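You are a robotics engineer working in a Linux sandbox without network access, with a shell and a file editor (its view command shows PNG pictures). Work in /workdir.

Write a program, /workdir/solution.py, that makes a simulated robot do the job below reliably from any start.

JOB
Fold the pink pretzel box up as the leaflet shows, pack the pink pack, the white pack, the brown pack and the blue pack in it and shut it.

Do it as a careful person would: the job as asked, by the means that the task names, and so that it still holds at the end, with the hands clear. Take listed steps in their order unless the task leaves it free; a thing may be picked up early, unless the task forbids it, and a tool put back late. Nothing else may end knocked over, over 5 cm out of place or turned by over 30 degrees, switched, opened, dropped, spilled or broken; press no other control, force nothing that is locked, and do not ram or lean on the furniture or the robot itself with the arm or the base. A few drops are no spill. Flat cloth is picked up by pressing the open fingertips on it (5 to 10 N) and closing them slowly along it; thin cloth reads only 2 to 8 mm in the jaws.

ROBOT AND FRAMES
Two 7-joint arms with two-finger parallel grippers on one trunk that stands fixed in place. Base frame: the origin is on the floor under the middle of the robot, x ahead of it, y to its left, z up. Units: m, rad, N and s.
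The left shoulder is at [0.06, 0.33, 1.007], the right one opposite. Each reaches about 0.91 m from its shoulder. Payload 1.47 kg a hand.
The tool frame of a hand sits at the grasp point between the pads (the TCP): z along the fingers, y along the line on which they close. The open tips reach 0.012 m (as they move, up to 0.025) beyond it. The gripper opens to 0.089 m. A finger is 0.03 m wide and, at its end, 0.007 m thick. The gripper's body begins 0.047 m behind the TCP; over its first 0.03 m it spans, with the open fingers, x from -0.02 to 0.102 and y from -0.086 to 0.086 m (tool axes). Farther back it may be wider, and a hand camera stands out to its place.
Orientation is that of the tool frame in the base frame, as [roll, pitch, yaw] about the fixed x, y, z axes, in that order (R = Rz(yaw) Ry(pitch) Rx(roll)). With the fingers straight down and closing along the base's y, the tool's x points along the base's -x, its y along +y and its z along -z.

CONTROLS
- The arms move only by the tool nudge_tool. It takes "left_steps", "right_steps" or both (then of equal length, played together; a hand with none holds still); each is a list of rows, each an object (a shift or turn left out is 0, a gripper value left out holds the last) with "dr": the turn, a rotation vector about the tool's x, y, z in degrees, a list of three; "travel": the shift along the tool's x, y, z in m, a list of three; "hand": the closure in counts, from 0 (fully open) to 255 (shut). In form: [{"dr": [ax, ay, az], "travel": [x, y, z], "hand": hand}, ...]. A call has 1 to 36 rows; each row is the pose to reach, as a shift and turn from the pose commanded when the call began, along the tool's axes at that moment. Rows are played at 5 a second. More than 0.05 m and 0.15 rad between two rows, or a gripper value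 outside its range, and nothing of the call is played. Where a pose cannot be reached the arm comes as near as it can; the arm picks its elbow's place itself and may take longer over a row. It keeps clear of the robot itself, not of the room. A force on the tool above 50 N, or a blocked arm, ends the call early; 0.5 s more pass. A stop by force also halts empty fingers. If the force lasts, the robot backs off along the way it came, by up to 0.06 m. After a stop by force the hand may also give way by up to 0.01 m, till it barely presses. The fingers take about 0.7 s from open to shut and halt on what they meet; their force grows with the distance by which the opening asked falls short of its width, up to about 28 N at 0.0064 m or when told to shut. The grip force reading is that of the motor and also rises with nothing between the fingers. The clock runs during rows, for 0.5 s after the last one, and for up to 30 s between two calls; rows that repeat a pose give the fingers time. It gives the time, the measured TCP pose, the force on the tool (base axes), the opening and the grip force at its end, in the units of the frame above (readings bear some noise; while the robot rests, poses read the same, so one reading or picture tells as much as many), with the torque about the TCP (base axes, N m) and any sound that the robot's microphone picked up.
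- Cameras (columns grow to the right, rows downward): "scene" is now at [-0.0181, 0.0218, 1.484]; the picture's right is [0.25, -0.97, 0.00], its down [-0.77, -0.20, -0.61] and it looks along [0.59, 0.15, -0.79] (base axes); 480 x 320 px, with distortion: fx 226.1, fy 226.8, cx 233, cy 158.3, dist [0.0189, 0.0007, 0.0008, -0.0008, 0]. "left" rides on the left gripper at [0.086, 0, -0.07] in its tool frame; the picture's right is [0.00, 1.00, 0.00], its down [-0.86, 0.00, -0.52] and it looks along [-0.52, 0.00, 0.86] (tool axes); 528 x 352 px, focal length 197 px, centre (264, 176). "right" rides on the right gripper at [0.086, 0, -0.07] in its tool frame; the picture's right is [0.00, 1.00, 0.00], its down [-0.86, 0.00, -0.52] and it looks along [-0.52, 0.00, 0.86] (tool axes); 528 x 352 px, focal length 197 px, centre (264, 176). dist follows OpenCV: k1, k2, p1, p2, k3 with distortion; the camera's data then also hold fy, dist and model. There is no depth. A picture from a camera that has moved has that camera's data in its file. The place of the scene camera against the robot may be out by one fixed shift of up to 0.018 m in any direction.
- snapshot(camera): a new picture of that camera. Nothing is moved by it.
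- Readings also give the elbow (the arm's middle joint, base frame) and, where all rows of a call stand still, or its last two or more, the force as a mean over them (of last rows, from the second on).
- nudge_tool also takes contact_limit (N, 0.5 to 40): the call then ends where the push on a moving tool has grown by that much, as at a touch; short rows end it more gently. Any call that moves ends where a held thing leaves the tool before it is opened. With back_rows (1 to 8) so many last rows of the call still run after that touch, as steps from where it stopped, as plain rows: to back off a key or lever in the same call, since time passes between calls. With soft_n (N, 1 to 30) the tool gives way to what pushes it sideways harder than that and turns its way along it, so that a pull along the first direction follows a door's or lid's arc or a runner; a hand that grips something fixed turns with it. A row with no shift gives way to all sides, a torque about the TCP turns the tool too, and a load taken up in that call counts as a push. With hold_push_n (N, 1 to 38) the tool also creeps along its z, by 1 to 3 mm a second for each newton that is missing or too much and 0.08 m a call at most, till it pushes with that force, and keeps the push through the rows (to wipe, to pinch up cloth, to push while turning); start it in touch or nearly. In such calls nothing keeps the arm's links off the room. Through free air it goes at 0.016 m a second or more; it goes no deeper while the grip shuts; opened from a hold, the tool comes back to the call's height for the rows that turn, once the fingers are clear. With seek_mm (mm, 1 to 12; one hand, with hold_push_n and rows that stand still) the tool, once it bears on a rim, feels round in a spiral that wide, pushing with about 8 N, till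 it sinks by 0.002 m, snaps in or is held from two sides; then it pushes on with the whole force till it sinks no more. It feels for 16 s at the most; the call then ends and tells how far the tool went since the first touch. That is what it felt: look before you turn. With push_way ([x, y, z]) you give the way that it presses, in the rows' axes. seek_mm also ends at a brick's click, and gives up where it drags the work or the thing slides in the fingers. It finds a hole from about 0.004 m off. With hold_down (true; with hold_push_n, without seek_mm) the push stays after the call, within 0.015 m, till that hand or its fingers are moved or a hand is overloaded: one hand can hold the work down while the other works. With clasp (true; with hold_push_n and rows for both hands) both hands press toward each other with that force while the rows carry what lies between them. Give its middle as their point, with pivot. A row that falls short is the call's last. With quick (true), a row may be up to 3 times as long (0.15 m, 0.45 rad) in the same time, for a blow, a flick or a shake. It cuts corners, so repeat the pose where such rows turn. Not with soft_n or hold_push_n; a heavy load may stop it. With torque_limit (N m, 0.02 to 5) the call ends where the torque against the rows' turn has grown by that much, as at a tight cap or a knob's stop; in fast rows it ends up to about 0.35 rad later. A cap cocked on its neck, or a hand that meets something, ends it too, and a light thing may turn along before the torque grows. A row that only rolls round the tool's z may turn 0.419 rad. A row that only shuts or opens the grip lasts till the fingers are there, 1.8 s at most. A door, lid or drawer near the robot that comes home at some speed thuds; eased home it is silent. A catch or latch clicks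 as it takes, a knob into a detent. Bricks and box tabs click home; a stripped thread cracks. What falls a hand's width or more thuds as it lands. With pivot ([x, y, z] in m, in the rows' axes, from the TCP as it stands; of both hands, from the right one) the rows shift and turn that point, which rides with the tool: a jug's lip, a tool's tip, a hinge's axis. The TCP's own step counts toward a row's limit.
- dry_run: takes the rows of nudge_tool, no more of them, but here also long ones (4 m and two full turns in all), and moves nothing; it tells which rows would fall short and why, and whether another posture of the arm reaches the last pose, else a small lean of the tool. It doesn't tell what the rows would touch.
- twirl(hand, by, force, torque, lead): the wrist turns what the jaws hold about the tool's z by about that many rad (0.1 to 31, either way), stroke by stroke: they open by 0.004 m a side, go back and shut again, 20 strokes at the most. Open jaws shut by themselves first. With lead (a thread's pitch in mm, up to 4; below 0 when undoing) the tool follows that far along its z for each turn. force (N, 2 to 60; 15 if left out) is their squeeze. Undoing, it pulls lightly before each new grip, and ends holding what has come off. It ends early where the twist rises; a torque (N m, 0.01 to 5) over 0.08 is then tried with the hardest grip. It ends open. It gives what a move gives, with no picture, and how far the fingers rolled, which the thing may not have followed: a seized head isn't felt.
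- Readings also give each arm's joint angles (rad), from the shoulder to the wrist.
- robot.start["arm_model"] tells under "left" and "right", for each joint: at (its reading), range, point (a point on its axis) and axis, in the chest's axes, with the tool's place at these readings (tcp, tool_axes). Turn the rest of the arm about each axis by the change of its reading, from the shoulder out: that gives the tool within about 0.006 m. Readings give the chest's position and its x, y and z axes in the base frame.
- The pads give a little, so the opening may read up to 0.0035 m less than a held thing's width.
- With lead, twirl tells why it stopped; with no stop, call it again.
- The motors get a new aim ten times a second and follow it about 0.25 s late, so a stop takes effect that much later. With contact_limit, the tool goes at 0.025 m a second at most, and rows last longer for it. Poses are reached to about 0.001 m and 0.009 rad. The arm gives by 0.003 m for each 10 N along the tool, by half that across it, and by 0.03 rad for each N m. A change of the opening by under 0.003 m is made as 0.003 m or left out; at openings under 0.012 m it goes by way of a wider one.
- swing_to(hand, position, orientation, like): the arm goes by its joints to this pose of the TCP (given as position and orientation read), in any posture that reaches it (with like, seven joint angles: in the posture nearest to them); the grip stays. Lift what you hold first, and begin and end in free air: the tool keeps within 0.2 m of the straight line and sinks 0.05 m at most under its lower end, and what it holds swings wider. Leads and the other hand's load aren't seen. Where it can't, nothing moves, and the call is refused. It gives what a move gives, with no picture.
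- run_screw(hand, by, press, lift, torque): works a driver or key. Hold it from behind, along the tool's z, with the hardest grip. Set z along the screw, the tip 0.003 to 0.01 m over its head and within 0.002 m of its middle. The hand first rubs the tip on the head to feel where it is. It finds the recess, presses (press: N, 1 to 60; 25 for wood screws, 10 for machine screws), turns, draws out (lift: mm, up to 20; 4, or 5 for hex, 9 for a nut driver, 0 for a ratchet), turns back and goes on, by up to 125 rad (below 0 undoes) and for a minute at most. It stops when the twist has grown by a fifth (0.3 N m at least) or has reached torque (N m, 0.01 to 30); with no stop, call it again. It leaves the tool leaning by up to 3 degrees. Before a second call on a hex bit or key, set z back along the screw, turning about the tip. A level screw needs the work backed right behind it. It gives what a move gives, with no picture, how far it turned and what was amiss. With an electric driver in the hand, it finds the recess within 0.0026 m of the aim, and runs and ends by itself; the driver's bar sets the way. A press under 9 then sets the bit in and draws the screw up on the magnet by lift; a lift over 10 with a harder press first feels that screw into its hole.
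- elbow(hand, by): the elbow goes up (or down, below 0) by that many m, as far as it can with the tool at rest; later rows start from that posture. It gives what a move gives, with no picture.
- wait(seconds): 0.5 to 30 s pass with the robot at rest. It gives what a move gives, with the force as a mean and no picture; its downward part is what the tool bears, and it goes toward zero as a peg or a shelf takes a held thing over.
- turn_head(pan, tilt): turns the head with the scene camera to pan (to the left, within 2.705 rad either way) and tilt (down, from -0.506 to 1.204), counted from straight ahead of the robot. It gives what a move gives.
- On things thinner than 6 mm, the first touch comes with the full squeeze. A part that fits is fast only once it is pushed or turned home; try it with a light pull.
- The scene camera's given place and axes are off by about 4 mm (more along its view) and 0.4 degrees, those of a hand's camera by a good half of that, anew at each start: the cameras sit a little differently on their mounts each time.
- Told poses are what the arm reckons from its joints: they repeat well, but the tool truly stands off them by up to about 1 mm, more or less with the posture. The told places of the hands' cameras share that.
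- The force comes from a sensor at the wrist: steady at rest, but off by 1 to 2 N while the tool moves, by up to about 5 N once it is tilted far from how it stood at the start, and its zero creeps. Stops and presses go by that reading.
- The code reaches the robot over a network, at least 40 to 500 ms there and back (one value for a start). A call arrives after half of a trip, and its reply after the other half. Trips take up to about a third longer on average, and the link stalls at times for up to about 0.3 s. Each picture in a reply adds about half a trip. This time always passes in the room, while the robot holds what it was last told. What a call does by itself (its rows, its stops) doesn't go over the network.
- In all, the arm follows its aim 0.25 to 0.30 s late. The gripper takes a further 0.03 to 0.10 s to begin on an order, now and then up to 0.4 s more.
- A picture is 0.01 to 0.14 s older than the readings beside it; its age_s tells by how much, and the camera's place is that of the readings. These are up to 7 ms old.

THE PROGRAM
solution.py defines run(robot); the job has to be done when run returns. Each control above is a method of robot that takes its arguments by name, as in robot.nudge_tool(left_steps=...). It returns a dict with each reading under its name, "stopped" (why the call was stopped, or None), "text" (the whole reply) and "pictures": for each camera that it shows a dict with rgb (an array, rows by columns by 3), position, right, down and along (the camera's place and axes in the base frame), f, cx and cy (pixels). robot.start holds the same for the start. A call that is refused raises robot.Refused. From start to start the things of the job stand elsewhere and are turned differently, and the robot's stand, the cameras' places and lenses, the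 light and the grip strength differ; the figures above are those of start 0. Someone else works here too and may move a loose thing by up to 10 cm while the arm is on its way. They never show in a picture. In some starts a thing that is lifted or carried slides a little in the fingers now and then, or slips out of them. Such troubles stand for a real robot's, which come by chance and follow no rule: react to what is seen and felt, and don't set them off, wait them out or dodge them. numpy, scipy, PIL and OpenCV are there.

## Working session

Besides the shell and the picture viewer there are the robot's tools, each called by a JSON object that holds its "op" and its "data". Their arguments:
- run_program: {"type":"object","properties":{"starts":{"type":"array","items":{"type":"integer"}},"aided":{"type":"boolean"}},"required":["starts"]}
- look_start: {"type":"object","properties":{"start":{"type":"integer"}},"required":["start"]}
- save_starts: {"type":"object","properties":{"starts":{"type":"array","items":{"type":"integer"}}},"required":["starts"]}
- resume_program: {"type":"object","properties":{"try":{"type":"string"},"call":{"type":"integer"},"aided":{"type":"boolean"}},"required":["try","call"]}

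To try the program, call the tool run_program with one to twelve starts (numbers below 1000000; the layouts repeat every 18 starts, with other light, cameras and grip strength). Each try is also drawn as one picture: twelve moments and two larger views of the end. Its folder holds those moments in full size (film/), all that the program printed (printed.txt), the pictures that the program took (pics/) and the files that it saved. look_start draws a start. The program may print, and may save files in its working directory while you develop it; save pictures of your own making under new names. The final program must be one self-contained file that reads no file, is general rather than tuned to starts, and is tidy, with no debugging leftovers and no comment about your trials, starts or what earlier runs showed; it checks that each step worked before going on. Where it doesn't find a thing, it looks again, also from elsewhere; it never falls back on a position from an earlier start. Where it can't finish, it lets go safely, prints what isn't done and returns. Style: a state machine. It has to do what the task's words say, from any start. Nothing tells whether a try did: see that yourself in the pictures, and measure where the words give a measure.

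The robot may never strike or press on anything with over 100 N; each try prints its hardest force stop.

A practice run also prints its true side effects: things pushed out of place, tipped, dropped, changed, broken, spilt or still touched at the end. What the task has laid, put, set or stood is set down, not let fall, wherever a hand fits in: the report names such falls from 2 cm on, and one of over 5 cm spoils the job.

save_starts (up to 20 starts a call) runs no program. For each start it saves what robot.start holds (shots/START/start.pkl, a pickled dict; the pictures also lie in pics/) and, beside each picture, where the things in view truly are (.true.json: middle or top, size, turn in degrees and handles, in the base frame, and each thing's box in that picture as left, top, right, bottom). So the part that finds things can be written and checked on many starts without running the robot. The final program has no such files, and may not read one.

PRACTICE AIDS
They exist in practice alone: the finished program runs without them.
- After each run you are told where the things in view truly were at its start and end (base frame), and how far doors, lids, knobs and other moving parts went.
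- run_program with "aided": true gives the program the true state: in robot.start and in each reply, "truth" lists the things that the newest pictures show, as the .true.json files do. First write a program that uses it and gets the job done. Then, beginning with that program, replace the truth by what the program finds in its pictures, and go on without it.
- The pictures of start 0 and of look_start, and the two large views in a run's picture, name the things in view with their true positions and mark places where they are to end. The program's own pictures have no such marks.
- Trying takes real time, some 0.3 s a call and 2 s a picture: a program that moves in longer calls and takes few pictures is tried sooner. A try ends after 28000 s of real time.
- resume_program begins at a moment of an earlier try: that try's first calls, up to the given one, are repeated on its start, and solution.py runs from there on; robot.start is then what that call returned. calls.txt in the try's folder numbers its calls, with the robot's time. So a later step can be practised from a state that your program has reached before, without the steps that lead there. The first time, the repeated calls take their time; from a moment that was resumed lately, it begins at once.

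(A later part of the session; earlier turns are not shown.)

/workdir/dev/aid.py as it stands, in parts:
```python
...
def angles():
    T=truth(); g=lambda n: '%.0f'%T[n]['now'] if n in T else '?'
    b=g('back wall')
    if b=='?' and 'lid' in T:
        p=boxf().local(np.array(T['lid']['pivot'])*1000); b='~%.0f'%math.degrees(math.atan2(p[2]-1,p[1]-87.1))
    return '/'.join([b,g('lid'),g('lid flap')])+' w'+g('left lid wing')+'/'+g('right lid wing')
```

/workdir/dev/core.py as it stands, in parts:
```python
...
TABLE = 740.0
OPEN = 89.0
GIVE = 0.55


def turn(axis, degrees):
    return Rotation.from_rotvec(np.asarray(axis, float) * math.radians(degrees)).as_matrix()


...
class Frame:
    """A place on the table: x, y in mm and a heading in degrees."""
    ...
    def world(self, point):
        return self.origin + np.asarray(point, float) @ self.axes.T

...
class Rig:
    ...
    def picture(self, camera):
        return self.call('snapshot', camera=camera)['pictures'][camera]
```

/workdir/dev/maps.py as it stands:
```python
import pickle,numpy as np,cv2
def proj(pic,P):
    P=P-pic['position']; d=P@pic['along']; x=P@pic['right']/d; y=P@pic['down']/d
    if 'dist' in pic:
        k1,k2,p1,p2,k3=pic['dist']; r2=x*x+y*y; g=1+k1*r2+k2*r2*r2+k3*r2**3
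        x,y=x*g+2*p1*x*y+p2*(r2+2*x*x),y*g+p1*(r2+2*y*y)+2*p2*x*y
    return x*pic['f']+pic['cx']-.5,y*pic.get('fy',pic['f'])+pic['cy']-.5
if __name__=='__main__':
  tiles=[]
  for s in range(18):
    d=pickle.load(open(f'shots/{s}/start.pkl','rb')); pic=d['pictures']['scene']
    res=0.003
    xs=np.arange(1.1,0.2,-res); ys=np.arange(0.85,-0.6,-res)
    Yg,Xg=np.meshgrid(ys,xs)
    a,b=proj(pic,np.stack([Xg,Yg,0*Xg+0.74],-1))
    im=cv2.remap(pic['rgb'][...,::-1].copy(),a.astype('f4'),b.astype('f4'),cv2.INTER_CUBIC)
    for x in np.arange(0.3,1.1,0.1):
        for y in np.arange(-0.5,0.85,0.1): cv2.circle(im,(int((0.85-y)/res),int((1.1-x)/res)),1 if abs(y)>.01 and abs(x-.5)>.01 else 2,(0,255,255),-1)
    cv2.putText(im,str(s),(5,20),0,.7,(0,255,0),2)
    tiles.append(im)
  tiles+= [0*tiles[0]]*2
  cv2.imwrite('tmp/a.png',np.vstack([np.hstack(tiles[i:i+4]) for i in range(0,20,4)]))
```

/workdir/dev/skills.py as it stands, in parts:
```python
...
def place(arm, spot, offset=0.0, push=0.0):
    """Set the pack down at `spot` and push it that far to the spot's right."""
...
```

```bash
cd /workdir
python3 - <<'E'
import pickle,numpy as np,cv2,sys
sys.path.insert(0,'dev')
from maps import proj
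np.set_printoptions(precision=2,suppress=True)
def samp(p,P):
    x,y=proj(p,P); ok=(x>2)&(x<525)&(y>2)&(y<200)&((P-p['position'])@p['along']>0)
    if ok.sum()<20: return None
    c=np.asarray(p['rgb'],float)[y[ok].astype(int),x[ok].astype(int)]
    l=np.log(c+8); return np.median(c,0),np.median(l[:,0]-l[:,1]),np.median(l[:,2]-l[:,1])
for s in (5,10,17,12,8,6):
    d=pickle.load(open(f'runs/044_start{s}/survey.pkl','rb'))
    T={t['name']:t for k in d for t in d[k]['truth']}; b=T['pink pretzel box']; a=np.radians(b['yaw'])
    U,V=[g.ravel() for g in np.meshgrid(np.arange(-.07,.07,.005),np.arange(-.17,.33,.005))]
    W=lambda U,V: np.stack([b['centre'][0]+U*np.cos(a)-V*np.sin(a),b['centre'][1]+U*np.sin(a)+V*np.cos(a),0*U+.742],-1)
    for k in ('packs','pink','R0','R270','L0','L90'):
        p=d[k]; pk=samp(p,W(U,V)); c=np.asarray(p['rgb'],float).reshape(-1,3); l=np.log(c+8); r,bl=l[:,0]-l[:,1],l[:,2]-l[:,1]; w=(r>0.03)&(bl<-.2)&(c[:,1]>50)
        if pk: print(s,k,'pink',pk[0],'%.2f %.2f'%pk[1:],'wood',np.median(c[w],0),'%.2f %.2f'%(np.median(r[w]),np.median(bl[w])),np.percentile(bl[w],[2,98]))
E
```

```text
5 packs pink [218. 164. 171.] 0.27 0.04 wood [181. 154. 107.] 0.15 -0.33 [-0.39 -0.21]
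5 pink pink [217. 164. 171.] 0.27 0.04 wood [191. 163. 116.] 0.15 -0.32 [-0.39 -0.22]
5 R0 pink [209. 157. 164.] 0.27 0.04 wood [188. 161. 114.] 0.15 -0.33 [-0.4  -0.23]
5 R270 pink [212.  160.5 167. ] 0.27 0.04 wood [181. 154. 107.] 0.15 -0.34 [-0.4  -0.24]
5 L0 pink [209. 157. 160.] 0.27 0.02 wood [182. 154. 107.] 0.16 -0.34 [-0.42 -0.23]
5 L90 pink [213. 159. 163.] 0.27 0.02 wood [188. 159. 111.] 0.16 -0.34 [-0.42 -0.23]
10 packs pink [215. 154. 159.] 0.32 0.03 wood [181. 144. 100.] 0.21 -0.33 [-0.41 -0.22]
10 pink pink [226. 161. 166.] 0.32 0.02 wood [189. 151. 105.] 0.22 -0.33 [-0.41 -0.22]
10 R0 pink [216. 151. 153.] 0.34 0.01 wood [202. 159. 108.] 0.22 -0.35 [-0.42 -0.24]
10 R270 pink [248. 179. 183.] 0.32 0.02 wood [202. 160. 110.] 0.22 -0.35 [-0.41 -0.23]
10 L0 pink [215. 153. 160.] 0.32 0.04 wood [192. 154. 110.] 0.21 -0.32 [-0.39 -0.23]
10 L90 pink [229. 167. 175.] 0.30 0.05 wood [200. 161. 115.] 0.21 -0.31 [-0.38 -0.22]
17 packs pink [208. 150. 154.] 0.31 0.03 wood [193. 158. 110.] 0.19 -0.33 [-0.41 -0.22]
17 pink pink [231. 167. 168.] 0.31 0.01 wood [220. 174. 117.] 0.20 -0.35 [-0.43 -0.22]
17 R0 pink [228. 166. 168.] 0.31 0.01 wood [222. 179. 124.] 0.20 -0.34 [-0.43 -0.23]
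17 R270 pink [210. 153. 157.] 0.30 0.02 wood [185. 150. 104.] 0.20 -0.35 [-0.42 -0.24]
17 L0 pink [253. 196. 204.] 0.25 0.04 wood [232. 198. 144.] 0.15 -0.31 [-0.4  -0.22]
17 L90 pink [254. 198. 211.] 0.24 0.05 wood [239. 201. 145.] 0.16 -0.30 [-0.39 -0.23]
12 packs pink [223. 158. 162.] 0.33 0.02 wood [187. 150. 103.] 0.21 -0.34 [-0.41 -0.23]
12 pink pink [217. 153. 157.] 0.33 0.02 wood [170. 136.  92.] 0.21 -0.35 [-0.4  -0.22]
12 R0 pink [209.5 148.  152. ] 0.33 0.03 wood [185. 148. 101.] 0.21 -0.35 [-0.41 -0.22]
12 R270 pink [196. 139. 141.] 0.33 0.01 wood [175. 139.  94.] 0.22 -0.36 [-0.41 -0.24]
12 L0 pink [255. 190. 187.] 0.28 -0.01 wood [225. 177. 118.] 0.23 -0.38 [-0.45 -0.21]
12 L90 pink [251. 176. 174.] 0.34 -0.01 wood [216. 170. 112.] 0.23 -0.39 [-0.45 -0.21]
8 packs pink [149.5 111.  112. ] 0.28 0.01 wood [133. 111.  75.] 0.16 -0.36 [-0.41 -0.24]
8 pink pink [155. 116. 116.] 0.28 0.00 wood [138. 116.  78.] 0.16 -0.36 [-0.42 -0.24]
8 R0 pink [162. 121. 122.] 0.27 0.01 wood [146. 123.  83.] 0.16 -0.36 [-0.42 -0.25]
8 R270 pink [157.5 117.  116.5] 0.28 0.00 wood [136. 114.  76.] 0.17 -0.37 [-0.42 -0.25]
8 L0 pink [216. 164. 168.] 0.27 0.03 wood [187. 159. 110.] 0.16 -0.34 [-0.4  -0.23]
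8 L90 pink [210. 159. 163.] 0.27 0.02 wood [182. 155. 108.] 0.15 -0.34 [-0.41 -0.24]
6 packs pink [209. 149. 152.] 0.32 0.01 wood [187. 150. 102.] 0.21 -0.35 [-0.42 -0.23]
6 pink pink [211.  151.  153.5] 0.32 0.01 wood [190. 153. 106.] 0.21 -0.35 [-0.42 -0.23]
6 R0 pink [232. 169. 172.] 0.31 0.02 wood [194. 155. 106.] 0.21 -0.35 [-0.42 -0.22]
6 R270 pink [236. 169. 171.] 0.32 0.01 wood [209. 168. 115.] 0.21 -0.35 [-0.42 -0.24]
6 L0 pink [160. 123. 131.] 0.25 0.06 wood [135. 116.  82.] 0.14 -0.32 [-0.39 -0.22]
6 L90 pink [179. 140. 149.] 0.24 0.06 wood [158. 135.  96.] 0.14 -0.31 [-0.38 -0.23]
```

```bash
cd /workdir && cat > dev/eyes.py <<'E'


# ---------------------------------------------------------------- the box

def mirrored(half):
    return half + [(-u, v) for u, v in reversed(half)]


def blank_panels():
    """name: (parent, a point of the hinge, the way the panel runs from it, outline), on the flat blank.

    u runs from the near side to the far side and v from the front wall to the lid.
    """
    panels = {
        'floor': (None, (0, 0), (0, 1), mirrored([(SIDE, -WALL), (SIDE, WALL)])),
        'front wall': ('floor', (0, -WALL), (0, -1), mirrored([(83, -WALL), (83, -141.1)])),
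        'wall top': ('front wall', (0, -141.1), (0, -1), mirrored([(79, -141.1), (79, -145.8)])),
        'inner wall': ('wall top', (0, -145.8), (0, -1), mirrored([(79, -145.8), (79, -197), (62, -197), (60, -199),
                                                                  (30, -199), (28, -197)])),
        'back wall': ('floor', (0, WALL), (0, 1), mirrored([(83, WALL), (83, LID)])),
        'lid': ('back wall', (0, LID), (0, 1), mirrored([(WING, LID), (WING, FLAP)])),
        'flap': ('lid', (0, FLAP), (0, 1), mirrored([(75, FLAP), (65, 353)]))}
    for side, s in SIDES.items():
        panels[side + ' side'] = ('floor', (s * SIDE, 0), (s, 0),
                                  [(s * SIDE, -EAR), (s * 137.5, -EAR), (s * 137.5, EAR), (s * SIDE, EAR)])
        for end, e in ENDS.items():
            ear = [(84.5, EAR), (134.5, EAR), (134.5, 126), (124, 143.5), (84.5, 143.5)]
            panels[f'{side} {end} ear'] = (side + ' side', (0, e * EAR), (0, e), [(s * u, e * v) for u, v in ear])
        wing = [(WING, 147.5), (90, 150), (100, 157), (114, 175), (125.5, 198), (125.5, 285), (WING, 301)]
        panels[side + ' wing'] = ('lid', (s * WING, 0), (s, 0), [(s * u, v) for u, v in wing])
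    return panels


PANELS = blank_panels()


class Box(Frame):
    """The box as it is believed to be: the middle of its floor, and the angle of every fold."""

    def __init__(self, x, y, yaw, angles=None):
        super().__init__(x, y, yaw)
        self.angles = {**dict.fromkeys(PANELS, 0.0), **(angles or {})}

    def at(self, place):
        return Box(place.x, place.y, place.yaw, self.angles)

    def folded(self, angles):
        return Box(self.x, self.y, self.yaw, {**self.angles, **angles})

    def faces(self, eye):
        """name: (corners of the face that is turned to `eye`, {fold that carries it: (axis, pivot)})."""
        placed, faces = {None: (self.axes, self.origin, {})}, {}
        for name, (parent, hinge, way, outline) in PANELS.items():
            R, t, folds = placed[parent]
            pivot, axis = np.array([*hinge, CARD / 2]), np.array([way[1], -way[0], 0.0])
            folds, pivot_now = {**folds, name: (R @ axis, t + R @ pivot)}, t + R @ pivot
            R = R @ turn(axis, self.angles[name])
            placed[name] = R, pivot_now - R @ pivot, folds
            height = CARD if (eye - pivot_now) @ R[:, 2] > 0 else 0.0
            faces[name] = np.array([(u, v, height) for u, v in outline]) @ R.T + placed[name][1], folds
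        return faces


# ---------------------------------------------------------------- pictures

def ramp(values, low, high):
    return np.clip((values - low) / (high - low), 0, 1)


def sample(image, pixels, outside=0.0):
    pixels = np.asarray(pixels, np.float32)
    return cv2.remap(image, pixels[..., 0], pixels[..., 1], cv2.INTER_LINEAR, borderValue=(outside,) * 3)


def table_grid(xs, ys, z):
    return np.stack(np.broadcast_arrays(np.asarray(xs, float)[:, None], np.asarray(ys, float), TABLE + z), -1)


def filled(shape, polygons):
    mask = np.zeros(shape, np.float32)
    for polygon in polygons:
        cv2.fillPoly(mask, [np.round(np.clip(polygon, -4000, 4000) * 16).astype(np.int32)], 1.0, shift=4)
    return mask


class Sight:
    """A picture of a hand camera. `mount` is that camera's error: a shift in mm and a turn in degrees."""

    def __init__(self, picture, mount):
        rgb, self.f = np.asarray(picture['rgb'], np.float32), picture['f']
        self.centre = np.array([picture['cx'], picture['cy']]) - 0.5
        if 'dist' in picture:
            lens = lambda fy: np.array([[self.f, 0, self.centre[0]], [0, fy, self.centre[1]], [0, 0, 1]])
            rgb = cv2.undistort(rgb, lens(picture['fy']), np.array(picture['dist']), None, lens(self.f))
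        self.told_eye = np.array(picture['position']) * 1000
        self.told_axes = np.array([picture[axis] for axis in ('right', 'down', 'along')]).T
        self.mount, self.shape = mount, rgb.shape[:2]
        self.rose = rgb @ np.float32([1, -2, 1])
        self.logs = np.log(cv2.GaussianBlur(rgb, (0, 0), 0.6) + 8)
        light, red, blue = self.logs[..., 1], *(self.logs[..., i] - self.logs[..., 1] for i in (0, 2))
        woody = (red > 0.03) & (blue < -0.2) & (light > 4)
        wood = [np.median(part[woody]) for part in (light, red, blue)] if woody.sum() > 3000 else (5.0, 0.19, -0.34)
        self.tint = np.dstack([light - wood[0], red - wood[1], blue - wood[2]]).astype(np.float32)
        _, red, blue = cv2.split(self.tint)
        self.pink = ramp(red + blue, 0.30, 0.40) * ramp(red, -0.04, 0.02) * ramp(light, 3.7, 4.0)
        self.wood = ramp(blue, 0.21, 0.13) * ramp(red, -0.18, -0.12) * ramp(light, 3.6, 3.9)

    @property
    def eye(self):
        return self.told_eye + self.told_axes @ self.mount[:3]

    @property
    def axes(self):
        return self.told_axes @ turn(self.mount[3:], 1)

    def project(self, points):
        local = (points - self.eye) @ self.axes
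        return self.f * local[..., :2] / np.maximum(local[..., 2:], 5.0) + self.centre

    def plan(self, image, grid, outside=0.0):
        return sample(image, self.project(grid), outside)

    def silhouette(self, box):
        return filled(self.shape, [self.project(corners) for corners, _ in box.faces(self.eye).values()])

    @property
    def card_odds(self):
        return 1.3 * self.pink - 0.7 * self.wood - 0.3


# ---------------------------------------------------------------- finding the box

def search_box(box, sights):
    """The place on the whole table at which the box covers the most pink and the least wood."""
    cell, half = 6.0, 64
    xs, ys = np.arange(100, 1000, cell), np.arange(-600, 900, cell)
    best = (-np.inf, box)
    plans = [sight.plan(sight.card_odds, table_grid(xs, ys, 0)) for sight in sights]
    for yaw in np.arange(-90, 90, 4.0):
        guess, score = box.at(Frame(box.x, box.y, yaw)), 0
        for sight, plan in zip(sights, plans):
            rays = [corners - sight.eye for corners, _ in guess.faces(sight.eye).values()]
            shadows = [sight.eye + ray * (TABLE - sight.eye[2]) / np.minimum(ray[:, 2:], -20) for ray in rays]
            kernel = filled((2 * half + 1,) * 2, [(s - guess.origin)[:, 1::-1] / cell + half for s in shadows])
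            score = score + cv2.filter2D(plan, -1, kernel, borderType=cv2.BORDER_CONSTANT)
        i, j = np.unravel_index(np.argmax(score), score.shape)
        best = max(best, (score[i, j], box.at(Frame(xs[i], ys[j], yaw))), key=lambda pair: pair[0])
    return best[1]


def outline_marks(box, sight, reach):
    """Points of the box's silhouette, and how far out, in pixels, the picture shows its edge at each.

    Gives the points, their outward normals, those offsets, the folds that carry each point and the
    number of points at which the picture plainly disagrees.
    """
    points, ways, carriers = [], [], []
    for corners, folds in box.faces(sight.eye).values():
        for start, end in zip(corners, np.roll(corners, -1, 0)):
            count = int(np.linalg.norm(end - start) / 7)
            points += [start + (end - start) * (k + 1) / (count + 1) for k in range(count)]
            ways += [(end - start) / np.linalg.norm(end - start)] * count
            carriers += [folds] * count
    points = np.array(points)
    pixels = sight.project(points)
    normals = (sight.project(points + ways) - pixels)[:, ::-1] * (1, -1)
    normals /= np.linalg.norm(normals, axis=1, keepdims=True) + 1e-9
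    across = lambda image, steps: sample(image, pixels[:, None] + normals[:, None] * np.array(steps)[:, None])
    covered = across(sight.silhouette(box), (-4, -2, 2, 4)) @ (1, 1, -1, -1)
    normals *= np.sign(covered)[:, None]
    usable = (np.abs(covered) > 1.7) & np.all((pixels > 6) & (pixels < np.array(sight.shape[::-1]) - 7), axis=1)
    steps = np.arange(-reach - 3, reach + 3.1, 0.5)
    drop = cv2.filter2D(across(sight.rose, steps), -1, np.float32([[1, 2, 2, 1.5, 0, -1.5, -2, -2, -1]]) / 6.5)
    pink, wood = across(sight.pink, steps), across(sight.wood, steps)
    peak = 6 + np.argmax((drop * np.roll(pink, 5, 1) * (1 - np.roll(pink, -5, 1)))[:, 6:-6], axis=1)
    rows = np.arange(len(points))
    near = peak[:, None] + np.arange(-3, 4)
    weights = np.maximum(drop[rows[:, None], near] - 0.6 * drop[rows, peak, None], 1e-6)
    offsets = (steps[near] * weights).sum(1) / weights.sum(1)
    found = usable & (drop[rows, peak] > 15) & (pink[rows, peak - 5] > 0.5) & (pink[rows, peak + 5] < 0.5)
    wrong = usable & ~found & ((wood[:, :4].mean(1) > 0.5) | (pink[:, -4:].mean(1) > 0.5))
    return points[found], normals[found], offsets[found], [carriers[i] for i in rows[found]], wrong.sum()


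def fit_box(box, sights, loose=(), calibrate=False):
    """Fit the box's place and its `loose` folds to the edges in the pictures; None if they don't agree.

    With `calibrate`, the cameras' mounts are fitted too.
    """
    mounts = list({id(sight.mount): sight.mount for sight in sights}.values()) if calibrate else []
    spread = np.array([30, 30, 10] + [8] * len(loose) + [2.5, 2.5, 3, 0.3, 0.3, 0.3] * len(mounts))
    state = prior = np.array([box.x, box.y, box.yaw] + [box.angles[name] for name in loose] + [0.0] * 6 * len(mounts))
    state = np.concatenate([state[:3 + len(loose)], *mounts])
    for reach in (14, 9, 5, 3, 3):
        slopes, offsets, wrong = [], [], 0
        for sight in sights:
            points, normals, offset, carriers, disagree = outline_marks(box, sight, reach)
            if len(points) < 3:
                continue
            spin = lambda axis, pivot, p=points: np.cross(axis, p - pivot) * math.pi / 180
            motions = [X + 0 * points, Y + 0 * points, spin(Z, box.origin)]
            for name in loose:
                carried = np.array([name in folds for folds in carriers])
                motions.append(spin(*carriers[carried.argmax()][name]) * carried[:, None] if carried.any() else 0 * points)
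            for mount in mounts:
                own = sight.axes.T * (mount is sight.mount)
                motions += [0 * points - axis for axis in own] + [-spin(axis, sight.eye) for axis in own]
            slopes.append(((sight.project(points + motions) - sight.project(points)) * normals).sum(-1).T)
            offsets.append(offset)
            wrong += disagree
        if not slopes:
            return None
        slopes, offsets = np.vstack(slopes), np.concatenate(offsets)
        change = np.zeros(len(state))
        for scale in (reach, reach / 2, reach / 4, 0.8):
            weighted = slopes.T / (1 + ((offsets - slopes @ change) / scale) ** 2)
            change = np.linalg.solve(weighted @ slopes + np.diag(spread ** -2.0),
                                     weighted @ offsets + (prior - state) / spread ** 2)
        state = state + change
        box = Box(*state[:3], {**box.angles, **dict(zip(loose, state[3:]))})
        for mount, values in zip(mounts, state[3 + len(loose):].reshape(-1, 6)):
            mount[:] = values
    agree = np.sum(np.abs(offsets - slopes @ change) < 1.5)
    box.agreement = agree, len(offsets) + wrong
    return box if agree >= 20 and agree >= 0.7 * (len(offsets) + wrong) else None


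def fold_angle(box, sight, name, angles):
    """Of these angles of one fold, the one whose silhouette suits the picture best."""
    odds = sight.card_odds
    scores = [np.vdot(sight.silhouette(box.folded({name: angle})), odds) for angle in angles]
    return float(angles[int(np.argmax(scores - 0.5 * np.abs(np.array(angles) - box.angles[name])))])
E
cat > dev/head.py <<'E'
import math
import re

import cv2
import numpy as np
from scipy.spatial.transform import Rotation
E
python3 - <<'E'
s=open('/workdir/dev/core.py').read()
s=s.replace("GIVE = 0.55\n","GIVE = 0.55\nPAD = 15.2\nCARD = 1.6\nSIDE, WALL, EAR, LID, FLAP, WING = 83.5, 87.1, 84.8, 141.1, 308.0, 80.0\nSIDES, ENDS = {'far': 1, 'near': -1}, {'back': 1, 'front': -1}\n")
open('/workdir/dev/core.py','w').write(s)
E
cat > dev/vt.py <<'E'
import pickle,time,json
exec(open('/workdir/dev/core.py').read()); exec(open('/workdir/dev/eyes.py').read())
np.set_printoptions(precision=2,suppress=True,linewidth=150)
def true_box(T):
    c=np.array(T['pink pretzel box']['centre'][:2]); 
    ds=[np.array(T[n]['centre'][:2])-c for n in ('pink pretzel box lid','pink pretzel box lid flap') if n in T]
    d=np.sum(ds,0); return Box(c[0]*1000,c[1]*1000,math.degrees(math.atan2(d[1],d[0]))-90)
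def draw(s,pic,box,scale=2):
    im=cv2.resize(np.asarray(pic['rgb'],np.uint8)[...,::-1],None,fx=scale,fy=scale,interpolation=cv2.INTER_CUBIC)
    for c,_ in box.faces(s.eye).values():
        cv2.polylines(im,[np.round(np.clip((s.project(c)+.5)*scale-.5,-4000,4000)*16).astype(np.int32)],True,(0,255,0),1,cv2.LINE_AA,4)
    return im
E
cat > tmp/v1.py <<'E'
exec(open('/workdir/dev/vt.py').read())
res=[]
for st in (5,10,17,12,8,6):
    d=pickle.load(open(f'runs/044_start{st}/survey.pkl','rb')); T={t['name']:t for k in d for t in d[k]['truth']}; tb=true_box(T)
    M={'L':np.zeros(6),'R':np.zeros(6)}
    S={k:Sight(d[k],M['L' if k[0]=='L' else 'R']) for k in ('L0','L90','L270','R0','R90','R270','packs')}
    t=time.time(); b=search_box(Box(500,150,0),[S['L90'],S['L270']]); t1=time.time()-t
    e=lambda b: None if b is None else (np.array([b.x-tb.x,b.y-tb.y,b.yaw-tb.yaw]).round(1).tolist(),getattr(b,'agreement',''))
    print(st,'search',e(b),'%.2f'%t1)
    print('   single',[e(fit_box(b,[s])) for s in S.values()])
    t=time.time(); c=fit_box(b,list(S.values()),calibrate=True); print('   joint',e(c),M,'%.2f'%(time.time()-t))
    print('   single',[e(fit_box(c,[s])) for s in S.values()])
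    for s in S.values():
        p,n,o,_,_=outline_marks(c,s,4)
        for pp,nn,oo in zip(p,n,o):
            g=np.array([((s.project(pp+a)-s.project(pp))@nn) for a in (c.axes[:,0],c.axes[:,1])]); res.append([*c.local(pp)[:2],oo/np.linalg.norm(g),np.linalg.norm(g)])
res=np.array(res); res=res[res[:,3]>.45]
out={}
for u,v,o,g in res: out.setdefault((round(v),round(abs(u))),[]).append(o)
print(' '.join(f'({u},{v}):{np.median(o):.1f}' for (v,u),o in sorted(out.items()) if len(o)>5))
E
python3 tmp/v1.py 2>&1 | sed 's/np.int64//g'
```

```text
5 search ([-2.0, -1.0, -0.1], '') 0.26
   single [([-0.9, 1.2, -0.3], ((72), (85))), ([-2.0, -1.6, -0.7], ((113), (130))), ([4.1, -1.8, -0.1], ((136), (178))), ([1.5, -2.6, -0.3], ((44), (54))), None, None, ([2.2, -2.1, 0.1], ((84), (119)))]
   joint ([-0.6, -1.5, -0.0], ((736), (796))) {'L': array([ 1.3 , -1.11,  2.89,  0.03,  0.28, -0.09]), 'R': array([-0.81,  0.6 ,  6.5 ,  0.12, -0.14, -0.02])} 0.22
   single [([-0.8, -1.4, -0.0], ((76), (85))), ([-0.3, -0.9, -0.4], ((119), (128))), ([-0.5, -1.5, -0.1], ((170), (178))), ([-0.9, -2.2, -0.5], ((41), (54))), ([-1.0, -1.8, -0.1], ((53), (61))), ([-0.6, -1.7, 0.1], ((163), (172))), ([-0.3, -1.6, 0.1], ((114), (121)))]
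Traceback (most recent call last):
  File "/workdir/tmp/v1.py", line 4, in <module>
    d=pickle.load(open(f'runs/044_start{st}/survey.pkl','rb')); T={t['name']:t for k in d for t in d[k]['truth']}; tb=true_box(T)
                                                                                                                      ~~~~~~~~^^^
  File "<string>", line 7, in true_box
IndexError: invalid index to scalar variable.
```

```bash
cd /workdir && python3 - <<'E'
s=open('dev/vt.py').read()
a=s.index('def true_box'); b=s.index('def draw')
s=s[:a]+'''def true_box(T):
    P='pink pretzel box'; A=[(0,0)]; B=[T[P]['centre'][:2]]
    for n,uv in (('lid',(0,224.6)),('lid flap',(0,330.5)),('back wall',(0,114.1)),('front wall',(0,-114.1)),('wall top',(0,-143.5)),('left side',(-110.5,0)),('right side',(110.5,0))):
        if P+' '+n in T and abs(T[P+' '+n]['centre'][2]-.741)<.0015: A.append(uv); B.append(T[P+' '+n]['centre'][:2])
    A=np.array(A,float)@(1,1j); B=np.array(B)*1000@(1,1j)
    r=np.vdot(A-A.mean(),B-B.mean()); r=r/abs(r) if len(A)>1 else np.exp(1j*math.radians(T[P]['yaw'])); c=B.mean()-r*A.mean()
    return Box(c.real,c.imag,math.degrees(np.angle(r)))
'''+s[b:]
open('dev/vt.py','w').write(s)
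E
sed -i "s/getattr(b,'agreement','')/'%d:%d'%getattr(b,'agreement',(0,0))/; s/^    print('   single',\[e(fit_box(b/    0 and print('   single',[e(fit_box(b/" tmp/v1.py; python3 tmp/v1.py 2>&1 | tr -d "'"
```

```text
5 search ([-1.8, -1.4, -0.1], 0:0) 0.29
   joint ([-0.4, -2.0, 0.0], 736:796) {L: array([ 1.3 , -1.11,  2.89,  0.03,  0.28, -0.09]), R: array([-0.81,  0.6 ,  6.5 ,  0.12, -0.14, -0.02])} 0.25
   single [([-0.6, -1.8, 0.0], 76:85), ([-0.2, -1.3, -0.4], 119:128), ([-0.4, -1.9, -0.1], 170:178), ([-0.7, -2.7, -0.5], 41:54), ([-0.8, -2.2, -0.0], 53:61), ([-0.5, -2.1, 0.2], 163:172), ([-0.2, -2.1, 0.2], 114:121)]
10 search ([-0.7, -0.6, 0.1], 0:0) 0.28
   joint ([-1.4, -1.4, 0.0], 626:680) {L: array([ 1.09,  2.08,  2.05, -0.06, -0.02,  0.26]), R: array([-1.35, -0.01,  5.33,  0.34, -0.12, -0.27])} 0.25
   single [([-1.4, -1.5, -0.3], 46:51), ([-1.3, -1.0, -0.1], 95:100), ([-1.5, -1.4, 0.0], 170:182), ([-1.9, -1.7, -0.2], 34:36), ([-1.5, -1.7, 0.0], 45:50), ([-1.6, -1.5, 0.1], 157:166), ([-0.9, -1.6, 0.2], 89:97)]
17 search ([-6.0, 1.2, -1.7], 0:0) 0.26
   joint ([-1.5, -1.6, -0.2], 764:822) {L: array([ 1.13, -0.49, -4.85, -0.02,  0.02,  0.35]), R: array([-1.24, -1.56,  0.89, -0.2 , -0.03, -0.05])} 0.25
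   single [([-1.5, -1.3, -0.1], 87:94), ([-0.8, -0.5, -0.3], 123:134), ([-1.5, -1.2, -0.3], 167:172), ([-1.9, -1.7, -0.1], 65:74), ([-2.0, -2.0, 0.0], 70:76), ([-1.4, -1.8, -0.1], 163:172), ([-1.3, -2.0, 0.1], 96:104)]
12 search ([-7.5, -1.2, 0.2], 0:0) 0.29
   joint ([-2.0, -0.6, 0.3], 782:790) {L: array([-0.44, -0.18, -2.65,  0.04,  0.04, -0.19]), R: array([-1.61, -0.66,  3.14,  0.25, -0.09, -0.01])} 0.26
   single [([-2.5, 0.6, 0.4], 87:87), ([-2.0, -0.5, 0.3], 129:134), ([-2.3, -0.8, 0.1], 182:182), ([-1.6, 0.9, 0.6], 56:60), ([-1.6, -0.7, 0.0], 61:61), ([-1.7, -0.4, 0.4], 184:184), ([-1.8, -1.0, 0.4], 78:79)]
8 search ([1.5, -0.3, -1.7], 0:0) 0.28
   joint ([-0.4, -2.4, -0.2], 719:726) {L: array([-0.36, -0.72,  2.78,  0.15, -0.25,  0.16]), R: array([-1.92, -1.67,  1.7 , -0.13, -0.17, -0.03])} 0.24
   single [([-0.5, -2.3, -0.1], 84:84), ([-0.2, -2.1, -0.3], 110:110), ([-0.3, -2.5, -0.1], 175:179), ([-0.6, -2.9, -0.4], 53:53), ([-0.7, -2.4, -0.2], 49:49), ([-0.5, -2.5, -0.1], 169:169), ([0.0, -2.4, -0.2], 78:79)]
6 search ([0.9, 0.6, -0.7], 0:0) 0.29
   joint ([1.1, -0.8, -0.1], 933:960) {L: array([-0.12,  0.72,  6.33,  0.02,  0.31, -0.05]), R: array([ 0.09,  1.29,  4.46,  0.13, -0.2 ,  0.11])} 0.25
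   single [([1.2, -0.8, -0.1], 157:157), ([1.2, -0.4, -0.2], 150:155), ([1.3, -0.2, -0.1], 165:169), ([0.1, -0.5, -0.1], 104:106), ([1.0, -0.7, -0.3], 90:90), ([1.0, -0.9, -0.2], 192:192), ([2.0, -1.4, 0.1], 92:92)]
(36,-199):0.0 (42,-199):0.0 (48,-199):0.1 (54,-199):-0.0 (0,-197):0.0 (3,-197):-0.0 (7,-197):-0.0 (9,-197):-0.0 (14,-197):-0.1 (16,-197):0.1 (21,-197):-0.1 (22,-197):0.0 (68,-197):0.0 (73,-197):0.1 (79,-191):-0.4 (79,-184):-0.0 (79,-178):0.3 (79,-171):0.7 (79,-165):1.1 (79,-159):1.4 (79,-152):1.7 (91,-144):-0.0 (98,-144):-0.0 (104,-144):0.1 (111,-144):-0.1 (117,-144):-0.0 (91,-143):0.2 (98,-143):0.2 (104,-143):-0.2 (111,-143):-0.0 (117,-143):0.0 (127,-138):0.9 (128,-138):0.9 (131,-132):0.4 (134,-119):1.4 (135,-119):1.3 (134,-112):1.3 (135,-112):1.3 (134,-105):1.5 (135,-105):1.3 (134,-99):1.3 (135,-99):1.4 (134,-92):1.3 (135,-92):1.3 (137,-78):-0.5 (138,-78):-0.3 (137,-71):-0.4 (138,-71):-0.5 (137,-64):-0.4 (138,-64):-0.3 (137,-58):-0.2 (138,-58):-0.5 (137,-51):-0.3 (138,-51):-0.4 (137,-44):-0.2 (138,-44):-0.4 (137,-37):-0.3 (138,-37):-0.4 (137,-31):-0.4 (138,-31):-0.5 (137,-24):-0.5 (138,-24):-0.4 (137,-17):-0.2 (138,-17):-0.4 (137,-10):-0.3 (138,-10):-0.3 (137,-3):-0.3 (138,-3):-0.5 (137,3):-0.3 (138,3):-0.4 (137,10):-0.4 (138,10):-0.5 (137,17):-0.4 (138,17):-0.5 (137,24):-0.4 (138,24):-0.5 (137,31):-0.6 (138,31):-0.6 (137,37):-0.7 (138,37):-0.5 (137,44):-0.4 (138,44):-0.7 (137,51):-0.6 (138,51):-0.6 (137,58):-0.4 (138,58):-0.6 (137,64):-0.5 (138,64):-0.7 (137,71):-0.7 (138,71):-0.7 (137,78):-0.7 (138,78):-0.8 (134,92):0.7 (135,92):1.2 (134,99):0.8 (135,99):1.1 (134,105):0.9 (135,105):1.0 (134,112):1.0 (134,119):0.8 (135,119):1.3 (131,132):0.5 (127,138):0.8 (128,138):1.2 (91,144):0.3 (98,144):0.5 (104,144):0.5 (111,144):0.6 (117,144):0.7 (95,154):0.9 (103,162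):1.0 (104,162):0.5 (107,166):1.1 (110,171):0.7 (111,171):0.9 (117,181):0.8 (120,187):1.0 (123,192):0.9 (126,205):0.7 (125,211):0.7 (126,211):0.7 (125,218):0.6 (126,218):0.7 (126,225):0.7 (125,231):0.8 (126,231):0.7 (126,238):0.7 (126,245):0.4 (126,252):0.4 (126,258):0.3 (126,265):0.6 (126,272):0.3 (126,278):0.4
```

```bash
cd /workdir && cat > tmp/v2.py <<'E'
exec(open('/workdir/dev/vt.py').read())
us=np.arange(0,150,.4); vs=np.arange(-210,365,.4); acc=0; W=0
for st in (5,10,17,12,8,6):
    d=pickle.load(open(f'runs/044_start{st}/survey.pkl','rb')); T={t['name']:t for k in d for t in d[k]['truth']}; tb=true_box(T)
    M={'L':np.zeros(6),'R':np.zeros(6)}
    S={k:Sight(d[k],M['L' if k[0]=='L' else 'R']) for k in ('L0','L90','L270','R0','R90','R270','packs','pink')}
    c=fit_box(tb,list(S.values()),calibrate=True)
    for k,s in S.items():
        for sg in (1,-1):
            g=c.world(np.stack(np.broadcast_arrays(sg*us[:,None],vs,1.6),-1)); px=s.project(g)
            w=((px[...,0]>2)&(px[...,0]<525)&(px[...,1]>2)&(px[...,1]<215))*(300/np.linalg.norm(g-s.eye,axis=-1))**4
            acc=acc+w[...,None]*sample(np.asarray(d[k]['rgb'],np.float32),px); W=W+w
im=(acc/(W[...,None]+1e-9))[...,::-1].astype(np.uint8).copy(); raw=im.copy()
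for n,(_,_,_,o) in PANELS.items():
    for (u,v) in o:
        if u>0: cv2.circle(im,(int((v+210)/.4),int(u/.4)),2,(255,0,0),-1)
cv2.imwrite('tmp/a.png',im)
f=(acc/(W[...,None]+1e-9))@(1,-2,1); 
def cross(p,x): 
    hi=np.median(p[:10]); lo=np.median(p[-6:]); m=(hi+lo)/2; i=np.where(p>m)[0].max(); return x[i]+.4*(p[i]-m)/(p[i]-p[min(i+1,len(p)-1)]+1e-9)
print('u at v:',' '.join(f'{v}:{cross(f[150:,int((v+210)/.4)],us[150:]):.1f}' for v in (-195,-185,-170,-155,-148,-140,-135,-130,-125,-120,-100,-88,-80,0,80,88,100,120,126,130,135,140,147,150,153,156,160,165,170,175,180,185,190,195,200,210,240,270,280,284,288,292,296,300,304,310,320,335,345)))
print('v at u:',' '.join(f'{u}:{cross(f[int(u/.4),1200:],vs[1200:]):.1f}/{cross(f[int(u/.4),:250][::-1],-vs[:250][::-1]):.1f}' for u in (0,20,26,30,45,58,62,66,70,76,82,90,100,110,120)))
E
python3 tmp/v2.py
```

```text
u at v: -195:78.2 -185:78.9 -170:80.4 -155:80.5 -148:80.9 -140:127.5 -135:129.8 -130:132.3 -125:134.6 -120:135.6 -100:135.7 -88:135.8 -80:138.1 0:137.1 80:136.8 88:135.5 100:135.5 120:135.6 126:134.6 130:132.5 135:130.1 140:127.6 147:82.1 150:91.3 153:95.4 156:99.4 160:102.9 165:107.3 170:110.6 175:113.6 180:117.1 185:119.4 190:122.1 195:124.8 200:126.0 210:126.1 240:126.2 270:125.8 280:125.9 284:125.2 288:117.4 292:106.4 296:97.2 300:87.3 304:79.6 310:74.1 320:71.9 335:68.4 345:66.2
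v at u: 0:353.6/196.7 20:353.9/196.7 26:353.7/197.0 30:353.8/198.1 45:353.6/199.4 58:353.3/199.2 62:352.6/198.4 66:345.3/197.0 70:327.5/197.0 76:308.0/196.6 82:302.0/140.7 90:299.0/143.1 100:294.9/143.2 110:290.9/143.1 120:287.4/143.2
```

View /workdir/tmp/a.png

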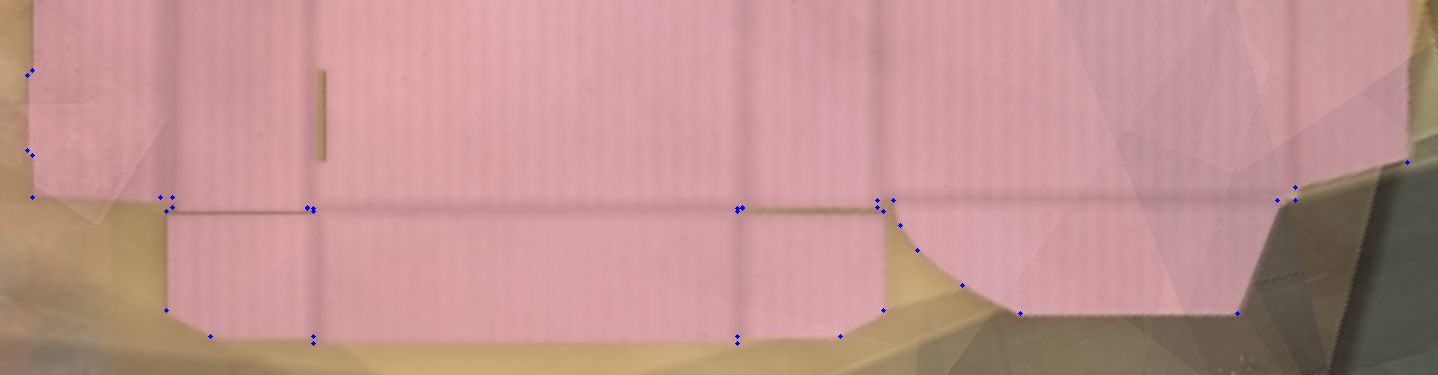

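```bash
cd /workdir && python3 - <<'E'
s=open('dev/eyes.py').read()
s=s.replace("mirrored([(79, -141.1), (79, -145.8)])","mirrored([(81, -141.1), (81, -145.8)])")
s=s.replace("""mirrored([(79, -145.8), (79, -197), (62, -197), (60, -199),
                                                                  (30, -199), (28, -197)])),""","""mirrored([(81, -145.8), (78.5, -196.8), (63, -196.8),
                                                                  (60, -199.3), (31, -199.3), (28, -196.8)])),""")
s=s.replace("mirrored([(75, FLAP), (65, 353)])","mirrored([(74.5, FLAP), (64.5, 353.5)])")
s=s.replace("137.5","137.1").replace("[(84.5, EAR), (134.5, EAR), (134.5, 126), (124, 143.5), (84.5, 143.5)]","[(85, EAR), (135.6, EAR), (135.6, 124), (126, 143.5), (85, 143.5)]")
s=s.replace("[(WING, 147.5), (90, 150), (100, 157), (114, 175), (125.5, 198), (125.5, 285), (WING, 301)]","[(WING, 146.5), (91, 150), (103, 160), (114, 175), (126, 197.5), (126, 285), (WING, 303)]")
open('dev/eyes.py','w').write(s)
E
cat >> dev/eyes.py <<'E'


# ---------------------------------------------------------------- finding the packs

def pack_kernels(yaw, cell):
    """Weights over a pack that lies at this heading: its body against its surroundings, its edges against its band."""
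    reach = np.arange(-int(58 / cell), int(58 / cell) + 1) * cell
    along, across, _ = np.abs(np.moveaxis((table_grid(reach, reach, 0) - Z * TABLE) @ turn(Z, yaw), -1, 0))
    out = np.maximum(along - PACK[0] / 2, across - PACK[1] / 2)
    bell = lambda distance, width: np.exp(-0.5 * (distance / max(width, cell / 2)) ** 2)
    on_band = ramp(across, 25, 22)
    body, around, rim = ramp(out, 2, -4), bell(out - 7, 3), bell(out, 1.0)
    band_edges, band = bell(along - 5, 1.0) * on_band, ramp(along, 2.8, 1.8) * on_band
    body, around, rim, band_edges, band = ((k / k.sum()).astype(np.float32) for k in (body, around, rim, band_edges, band))
    return body, body - around, 0.7 * rim + band_edges - 1.2 * band - 0.5 * around


def pack_maps(sight, box, xs, ys, z):
    """Plan views at the height z of the packs' underside: what is neither table nor card, edges, and colour."""
    card = sight.silhouette(box) if box else np.zeros(sight.shape, np.float32)
    gradient = np.sqrt(sum(cv2.Sobel(sight.logs, -1, *order) ** 2 for order in ((1, 0), (0, 1))).mean(2)) / 8
    rough = ramp(cv2.blur(np.minimum(gradient, 0.05), (3, 3)), 0.010, 0.026)
    thing = (1 - sight.wood) * (1 - card * sight.pink * (1 - rough))
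    middle, top = table_grid(xs, ys, z + PACK[2] / 2), table_grid(xs, ys, z + PACK[2])
    return (sight.plan(thing, middle), sight.plan(np.tanh(gradient / 0.05), top), sight.plan(rough, middle),
            sight.plan(sight.tint, middle))
E
sed -i 's/^CARD = 1.6$/CARD = 1.6\nPACK = (74.0, 52.0, 21.0)/' dev/core.py
cat > tmp/v1.py <<'E'
exec(open('/workdir/dev/vt.py').read())
rows=[]
for st in (5,10,17,12,8,6):
    d=pickle.load(open(f'runs/044_start{st}/survey.pkl','rb')); T={t['name']:t for k in d for t in d[k]['truth']}; tb=true_box(T)
    M={'L':np.zeros(6),'R':np.zeros(6)}
    S={k:Sight(d[k],M['L' if k[0]=='L' else 'R']) for k in ('L0','L90','L270','R0','R90','R270','packs','pink')}
    e=lambda b: np.array([b.x-tb.x,b.y-tb.y,b.yaw-tb.yaw])
    a=fit_box(tb,[S[k] for k in ('L0','L90','L270')],calibrate=True); b=fit_box(tb,[S[k] for k in ('R0','R90','R270')],calibrate=True)
    print(st,e(a),e(b),M['L'],M['R'])
    row=[]
    for k,n in (('pink','pink'),('packs','pink'),('packs','white'),('packs','brown'),('packs','blue'),('R0','pink')):
        t=T[n+' pack']; c=np.array(t['centre'])*1000; xs=c[0]+np.arange(-70,71.); ys=c[1]+np.arange(-70,71.)
        th,g,r,tint=pack_maps(S[k],b,xs,ys,0); row+= [th,g]
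        if S[k].plan(np.ones(S[k].shape,'f4'),table_grid(xs[30:-30],ys[30:-30],10)).min()<1: continue
        best=(-9,)
        for yaw in range(0,180,3):
            body,k1,k2=pack_kernels(yaw,1.); s1=cv2.filter2D(th,-1,k1); s2=cv2.filter2D(g,-1,k2); sc=(s1+s2)[45:-45,45:-45]; i,j=np.unravel_index(sc.argmax(),sc.shape); i+=45;j+=45
            best=max(best,(sc.max(),s1[i,j],s2[i,j],i-70,j-70,(yaw-t['yaw'])%180-90,cv2.filter2D(r,-1,body)[i,j],*cv2.filter2D(tint,-1,body)[i,j]))
        print('    ',k,n,np.array(best))
    rows.append(np.hstack(row))
cv2.imwrite('tmp/a.png',np.vstack(rows)*255)
E
python3 tmp/v1.py
```

```text
5 [-0.33 -1.75 -0.12] [-0.43 -2.25 -0.01] [ 1.4  -1.08  2.79  0.02  0.26 -0.1 ] [-0.98  0.62  6.22  0.12 -0.1   0.05]
     pink pink [ 1.61  0.74  0.87 -1.    0.   -1.    0.78  0.01  0.05  0.32]
     packs pink [ 1.11  0.51  0.6  -1.    0.   -1.    0.98 -0.1   0.09  0.33]
     packs white [ 1.82  0.92  0.9   0.    1.   -2.    0.95  0.14 -0.1   0.25]
     packs brown [ 1.81  0.93  0.88  0.   -1.    1.    0.9  -0.36 -0.04  0.27]
     R0 pink [ 1.81  0.76  1.05  0.    0.   -1.    0.87 -0.09  0.1   0.34]
10 [-1.61 -0.42  0.12] [-0.95 -2.29 -0.11] [ 1.07  1.88  2.33 -0.11  0.    0.12] [-1.59 -1.03  5.2   0.19 -0.12 -0.04]
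     pink pink [ 1.52  0.79  0.74 -1.   -1.    2.    0.85  0.06  0.06  0.32]
     packs pink [ 1.38  0.65  0.73  0.    0.   -1.    0.95 -0.04  0.09  0.32]
     packs white [ 1.77  0.91  0.86  0.    1.    0.    0.97  0.17 -0.11  0.25]
     packs blue [ 1.94  0.96  0.99  0.   -1.    0.    0.94  0.01 -0.26  0.38]
17 [-1.25 -0.87 -0.14] [-1.35 -2.09 -0.08] [ 0.6  -0.17 -5.21 -0.01  0.09  0.24] [-1.05 -2.14  0.46 -0.25 -0.03 -0.02]
     pink pink [ 1.57  0.69  0.88 -1.   -1.    0.    0.75  0.02  0.    0.33]
     packs pink [ 1.26  0.57  0.69 -2.   -1.    0.    0.97 -0.07  0.07  0.31]
     packs white [ 1.68  0.88  0.81 -1.    1.   -1.    0.97  0.2  -0.11  0.24]
     packs blue [ 1.96  0.94  1.02 -1.   -1.    1.    0.94  0.07 -0.24  0.36]
     R0 pink [ 1.58  0.62  0.95 -1.   -1.    0.    0.9  -0.04  0.05  0.32]
12 [-1.96 -1.68 -0.14] [-0.98 -1.03  0.18] [ 0.67 -0.55 -2.75 -0.01 -0.16  0.1 ] [-0.59 -0.7   2.72  0.24 -0.22  0.13]
     pink pink [ 1.78  0.87  0.92  0.    1.    1.    0.88 -0.01  0.08  0.33]
     packs pink [ 1.93  0.94  0.99  0.    1.    1.    0.92 -0.09  0.1   0.32]
     packs white [ 1.83  0.91  0.92 -1.    1.    0.    0.95  0.11 -0.11  0.25]
     packs blue [ 1.71  0.92  0.79  0.    0.    0.    0.98  0.04 -0.25  0.38]
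8 [-0.66 -1.78 -0.01] [-0.82 -2.2  -0.1 ] [-0.48 -0.75  2.79  0.13 -0.2  -0.03] [-2.68 -1.77  1.57 -0.16 -0.04 -0.04]
     pink pink [1.82 0.9  0.93 0.   0.   0.   0.87 0.02 0.06 0.3 ]
     packs pink [ 1.78  0.9   0.88 -1.    0.    0.    0.94 -0.01  0.06  0.3 ]
     packs white [ 1.63  0.87  0.77  0.    1.    0.    0.98  0.17 -0.1   0.24]
     packs blue [ 2.05  0.95  1.1  -1.    1.    1.    0.94  0.05 -0.25  0.36]
6 [ 1.41 -0.63 -0.09] [ 0.22 -0.45  0.04] [-0.14  0.82  5.79  0.04  0.28 -0.1 ] [-0.38  0.73  4.82  0.04 -0.07 -0.03]
     pink pink [ 1.73  0.91  0.82  1.    1.    0.    0.82 -0.02  0.06  0.32]
     packs pink [ 1.56  0.91  0.65  2.    1.    0.    0.93 -0.11  0.07  0.31]
     packs white [ 1.65  0.93  0.72  2.    1.   -1.    0.97  0.12 -0.11  0.25]
     packs brown [ 1.57  0.95  0.62  0.    1.    1.    0.94 -0.26 -0.06  0.27]
     R0 pink [ 1.72  0.88  0.84  1.    3.    0.    0.9  -0.12  0.08  0.32][ WARN:0@18.418] global loadsave.cpp:1063 imwrite_ Unsupported depth image for selected encoder is fallbacked to CV_8U.
```

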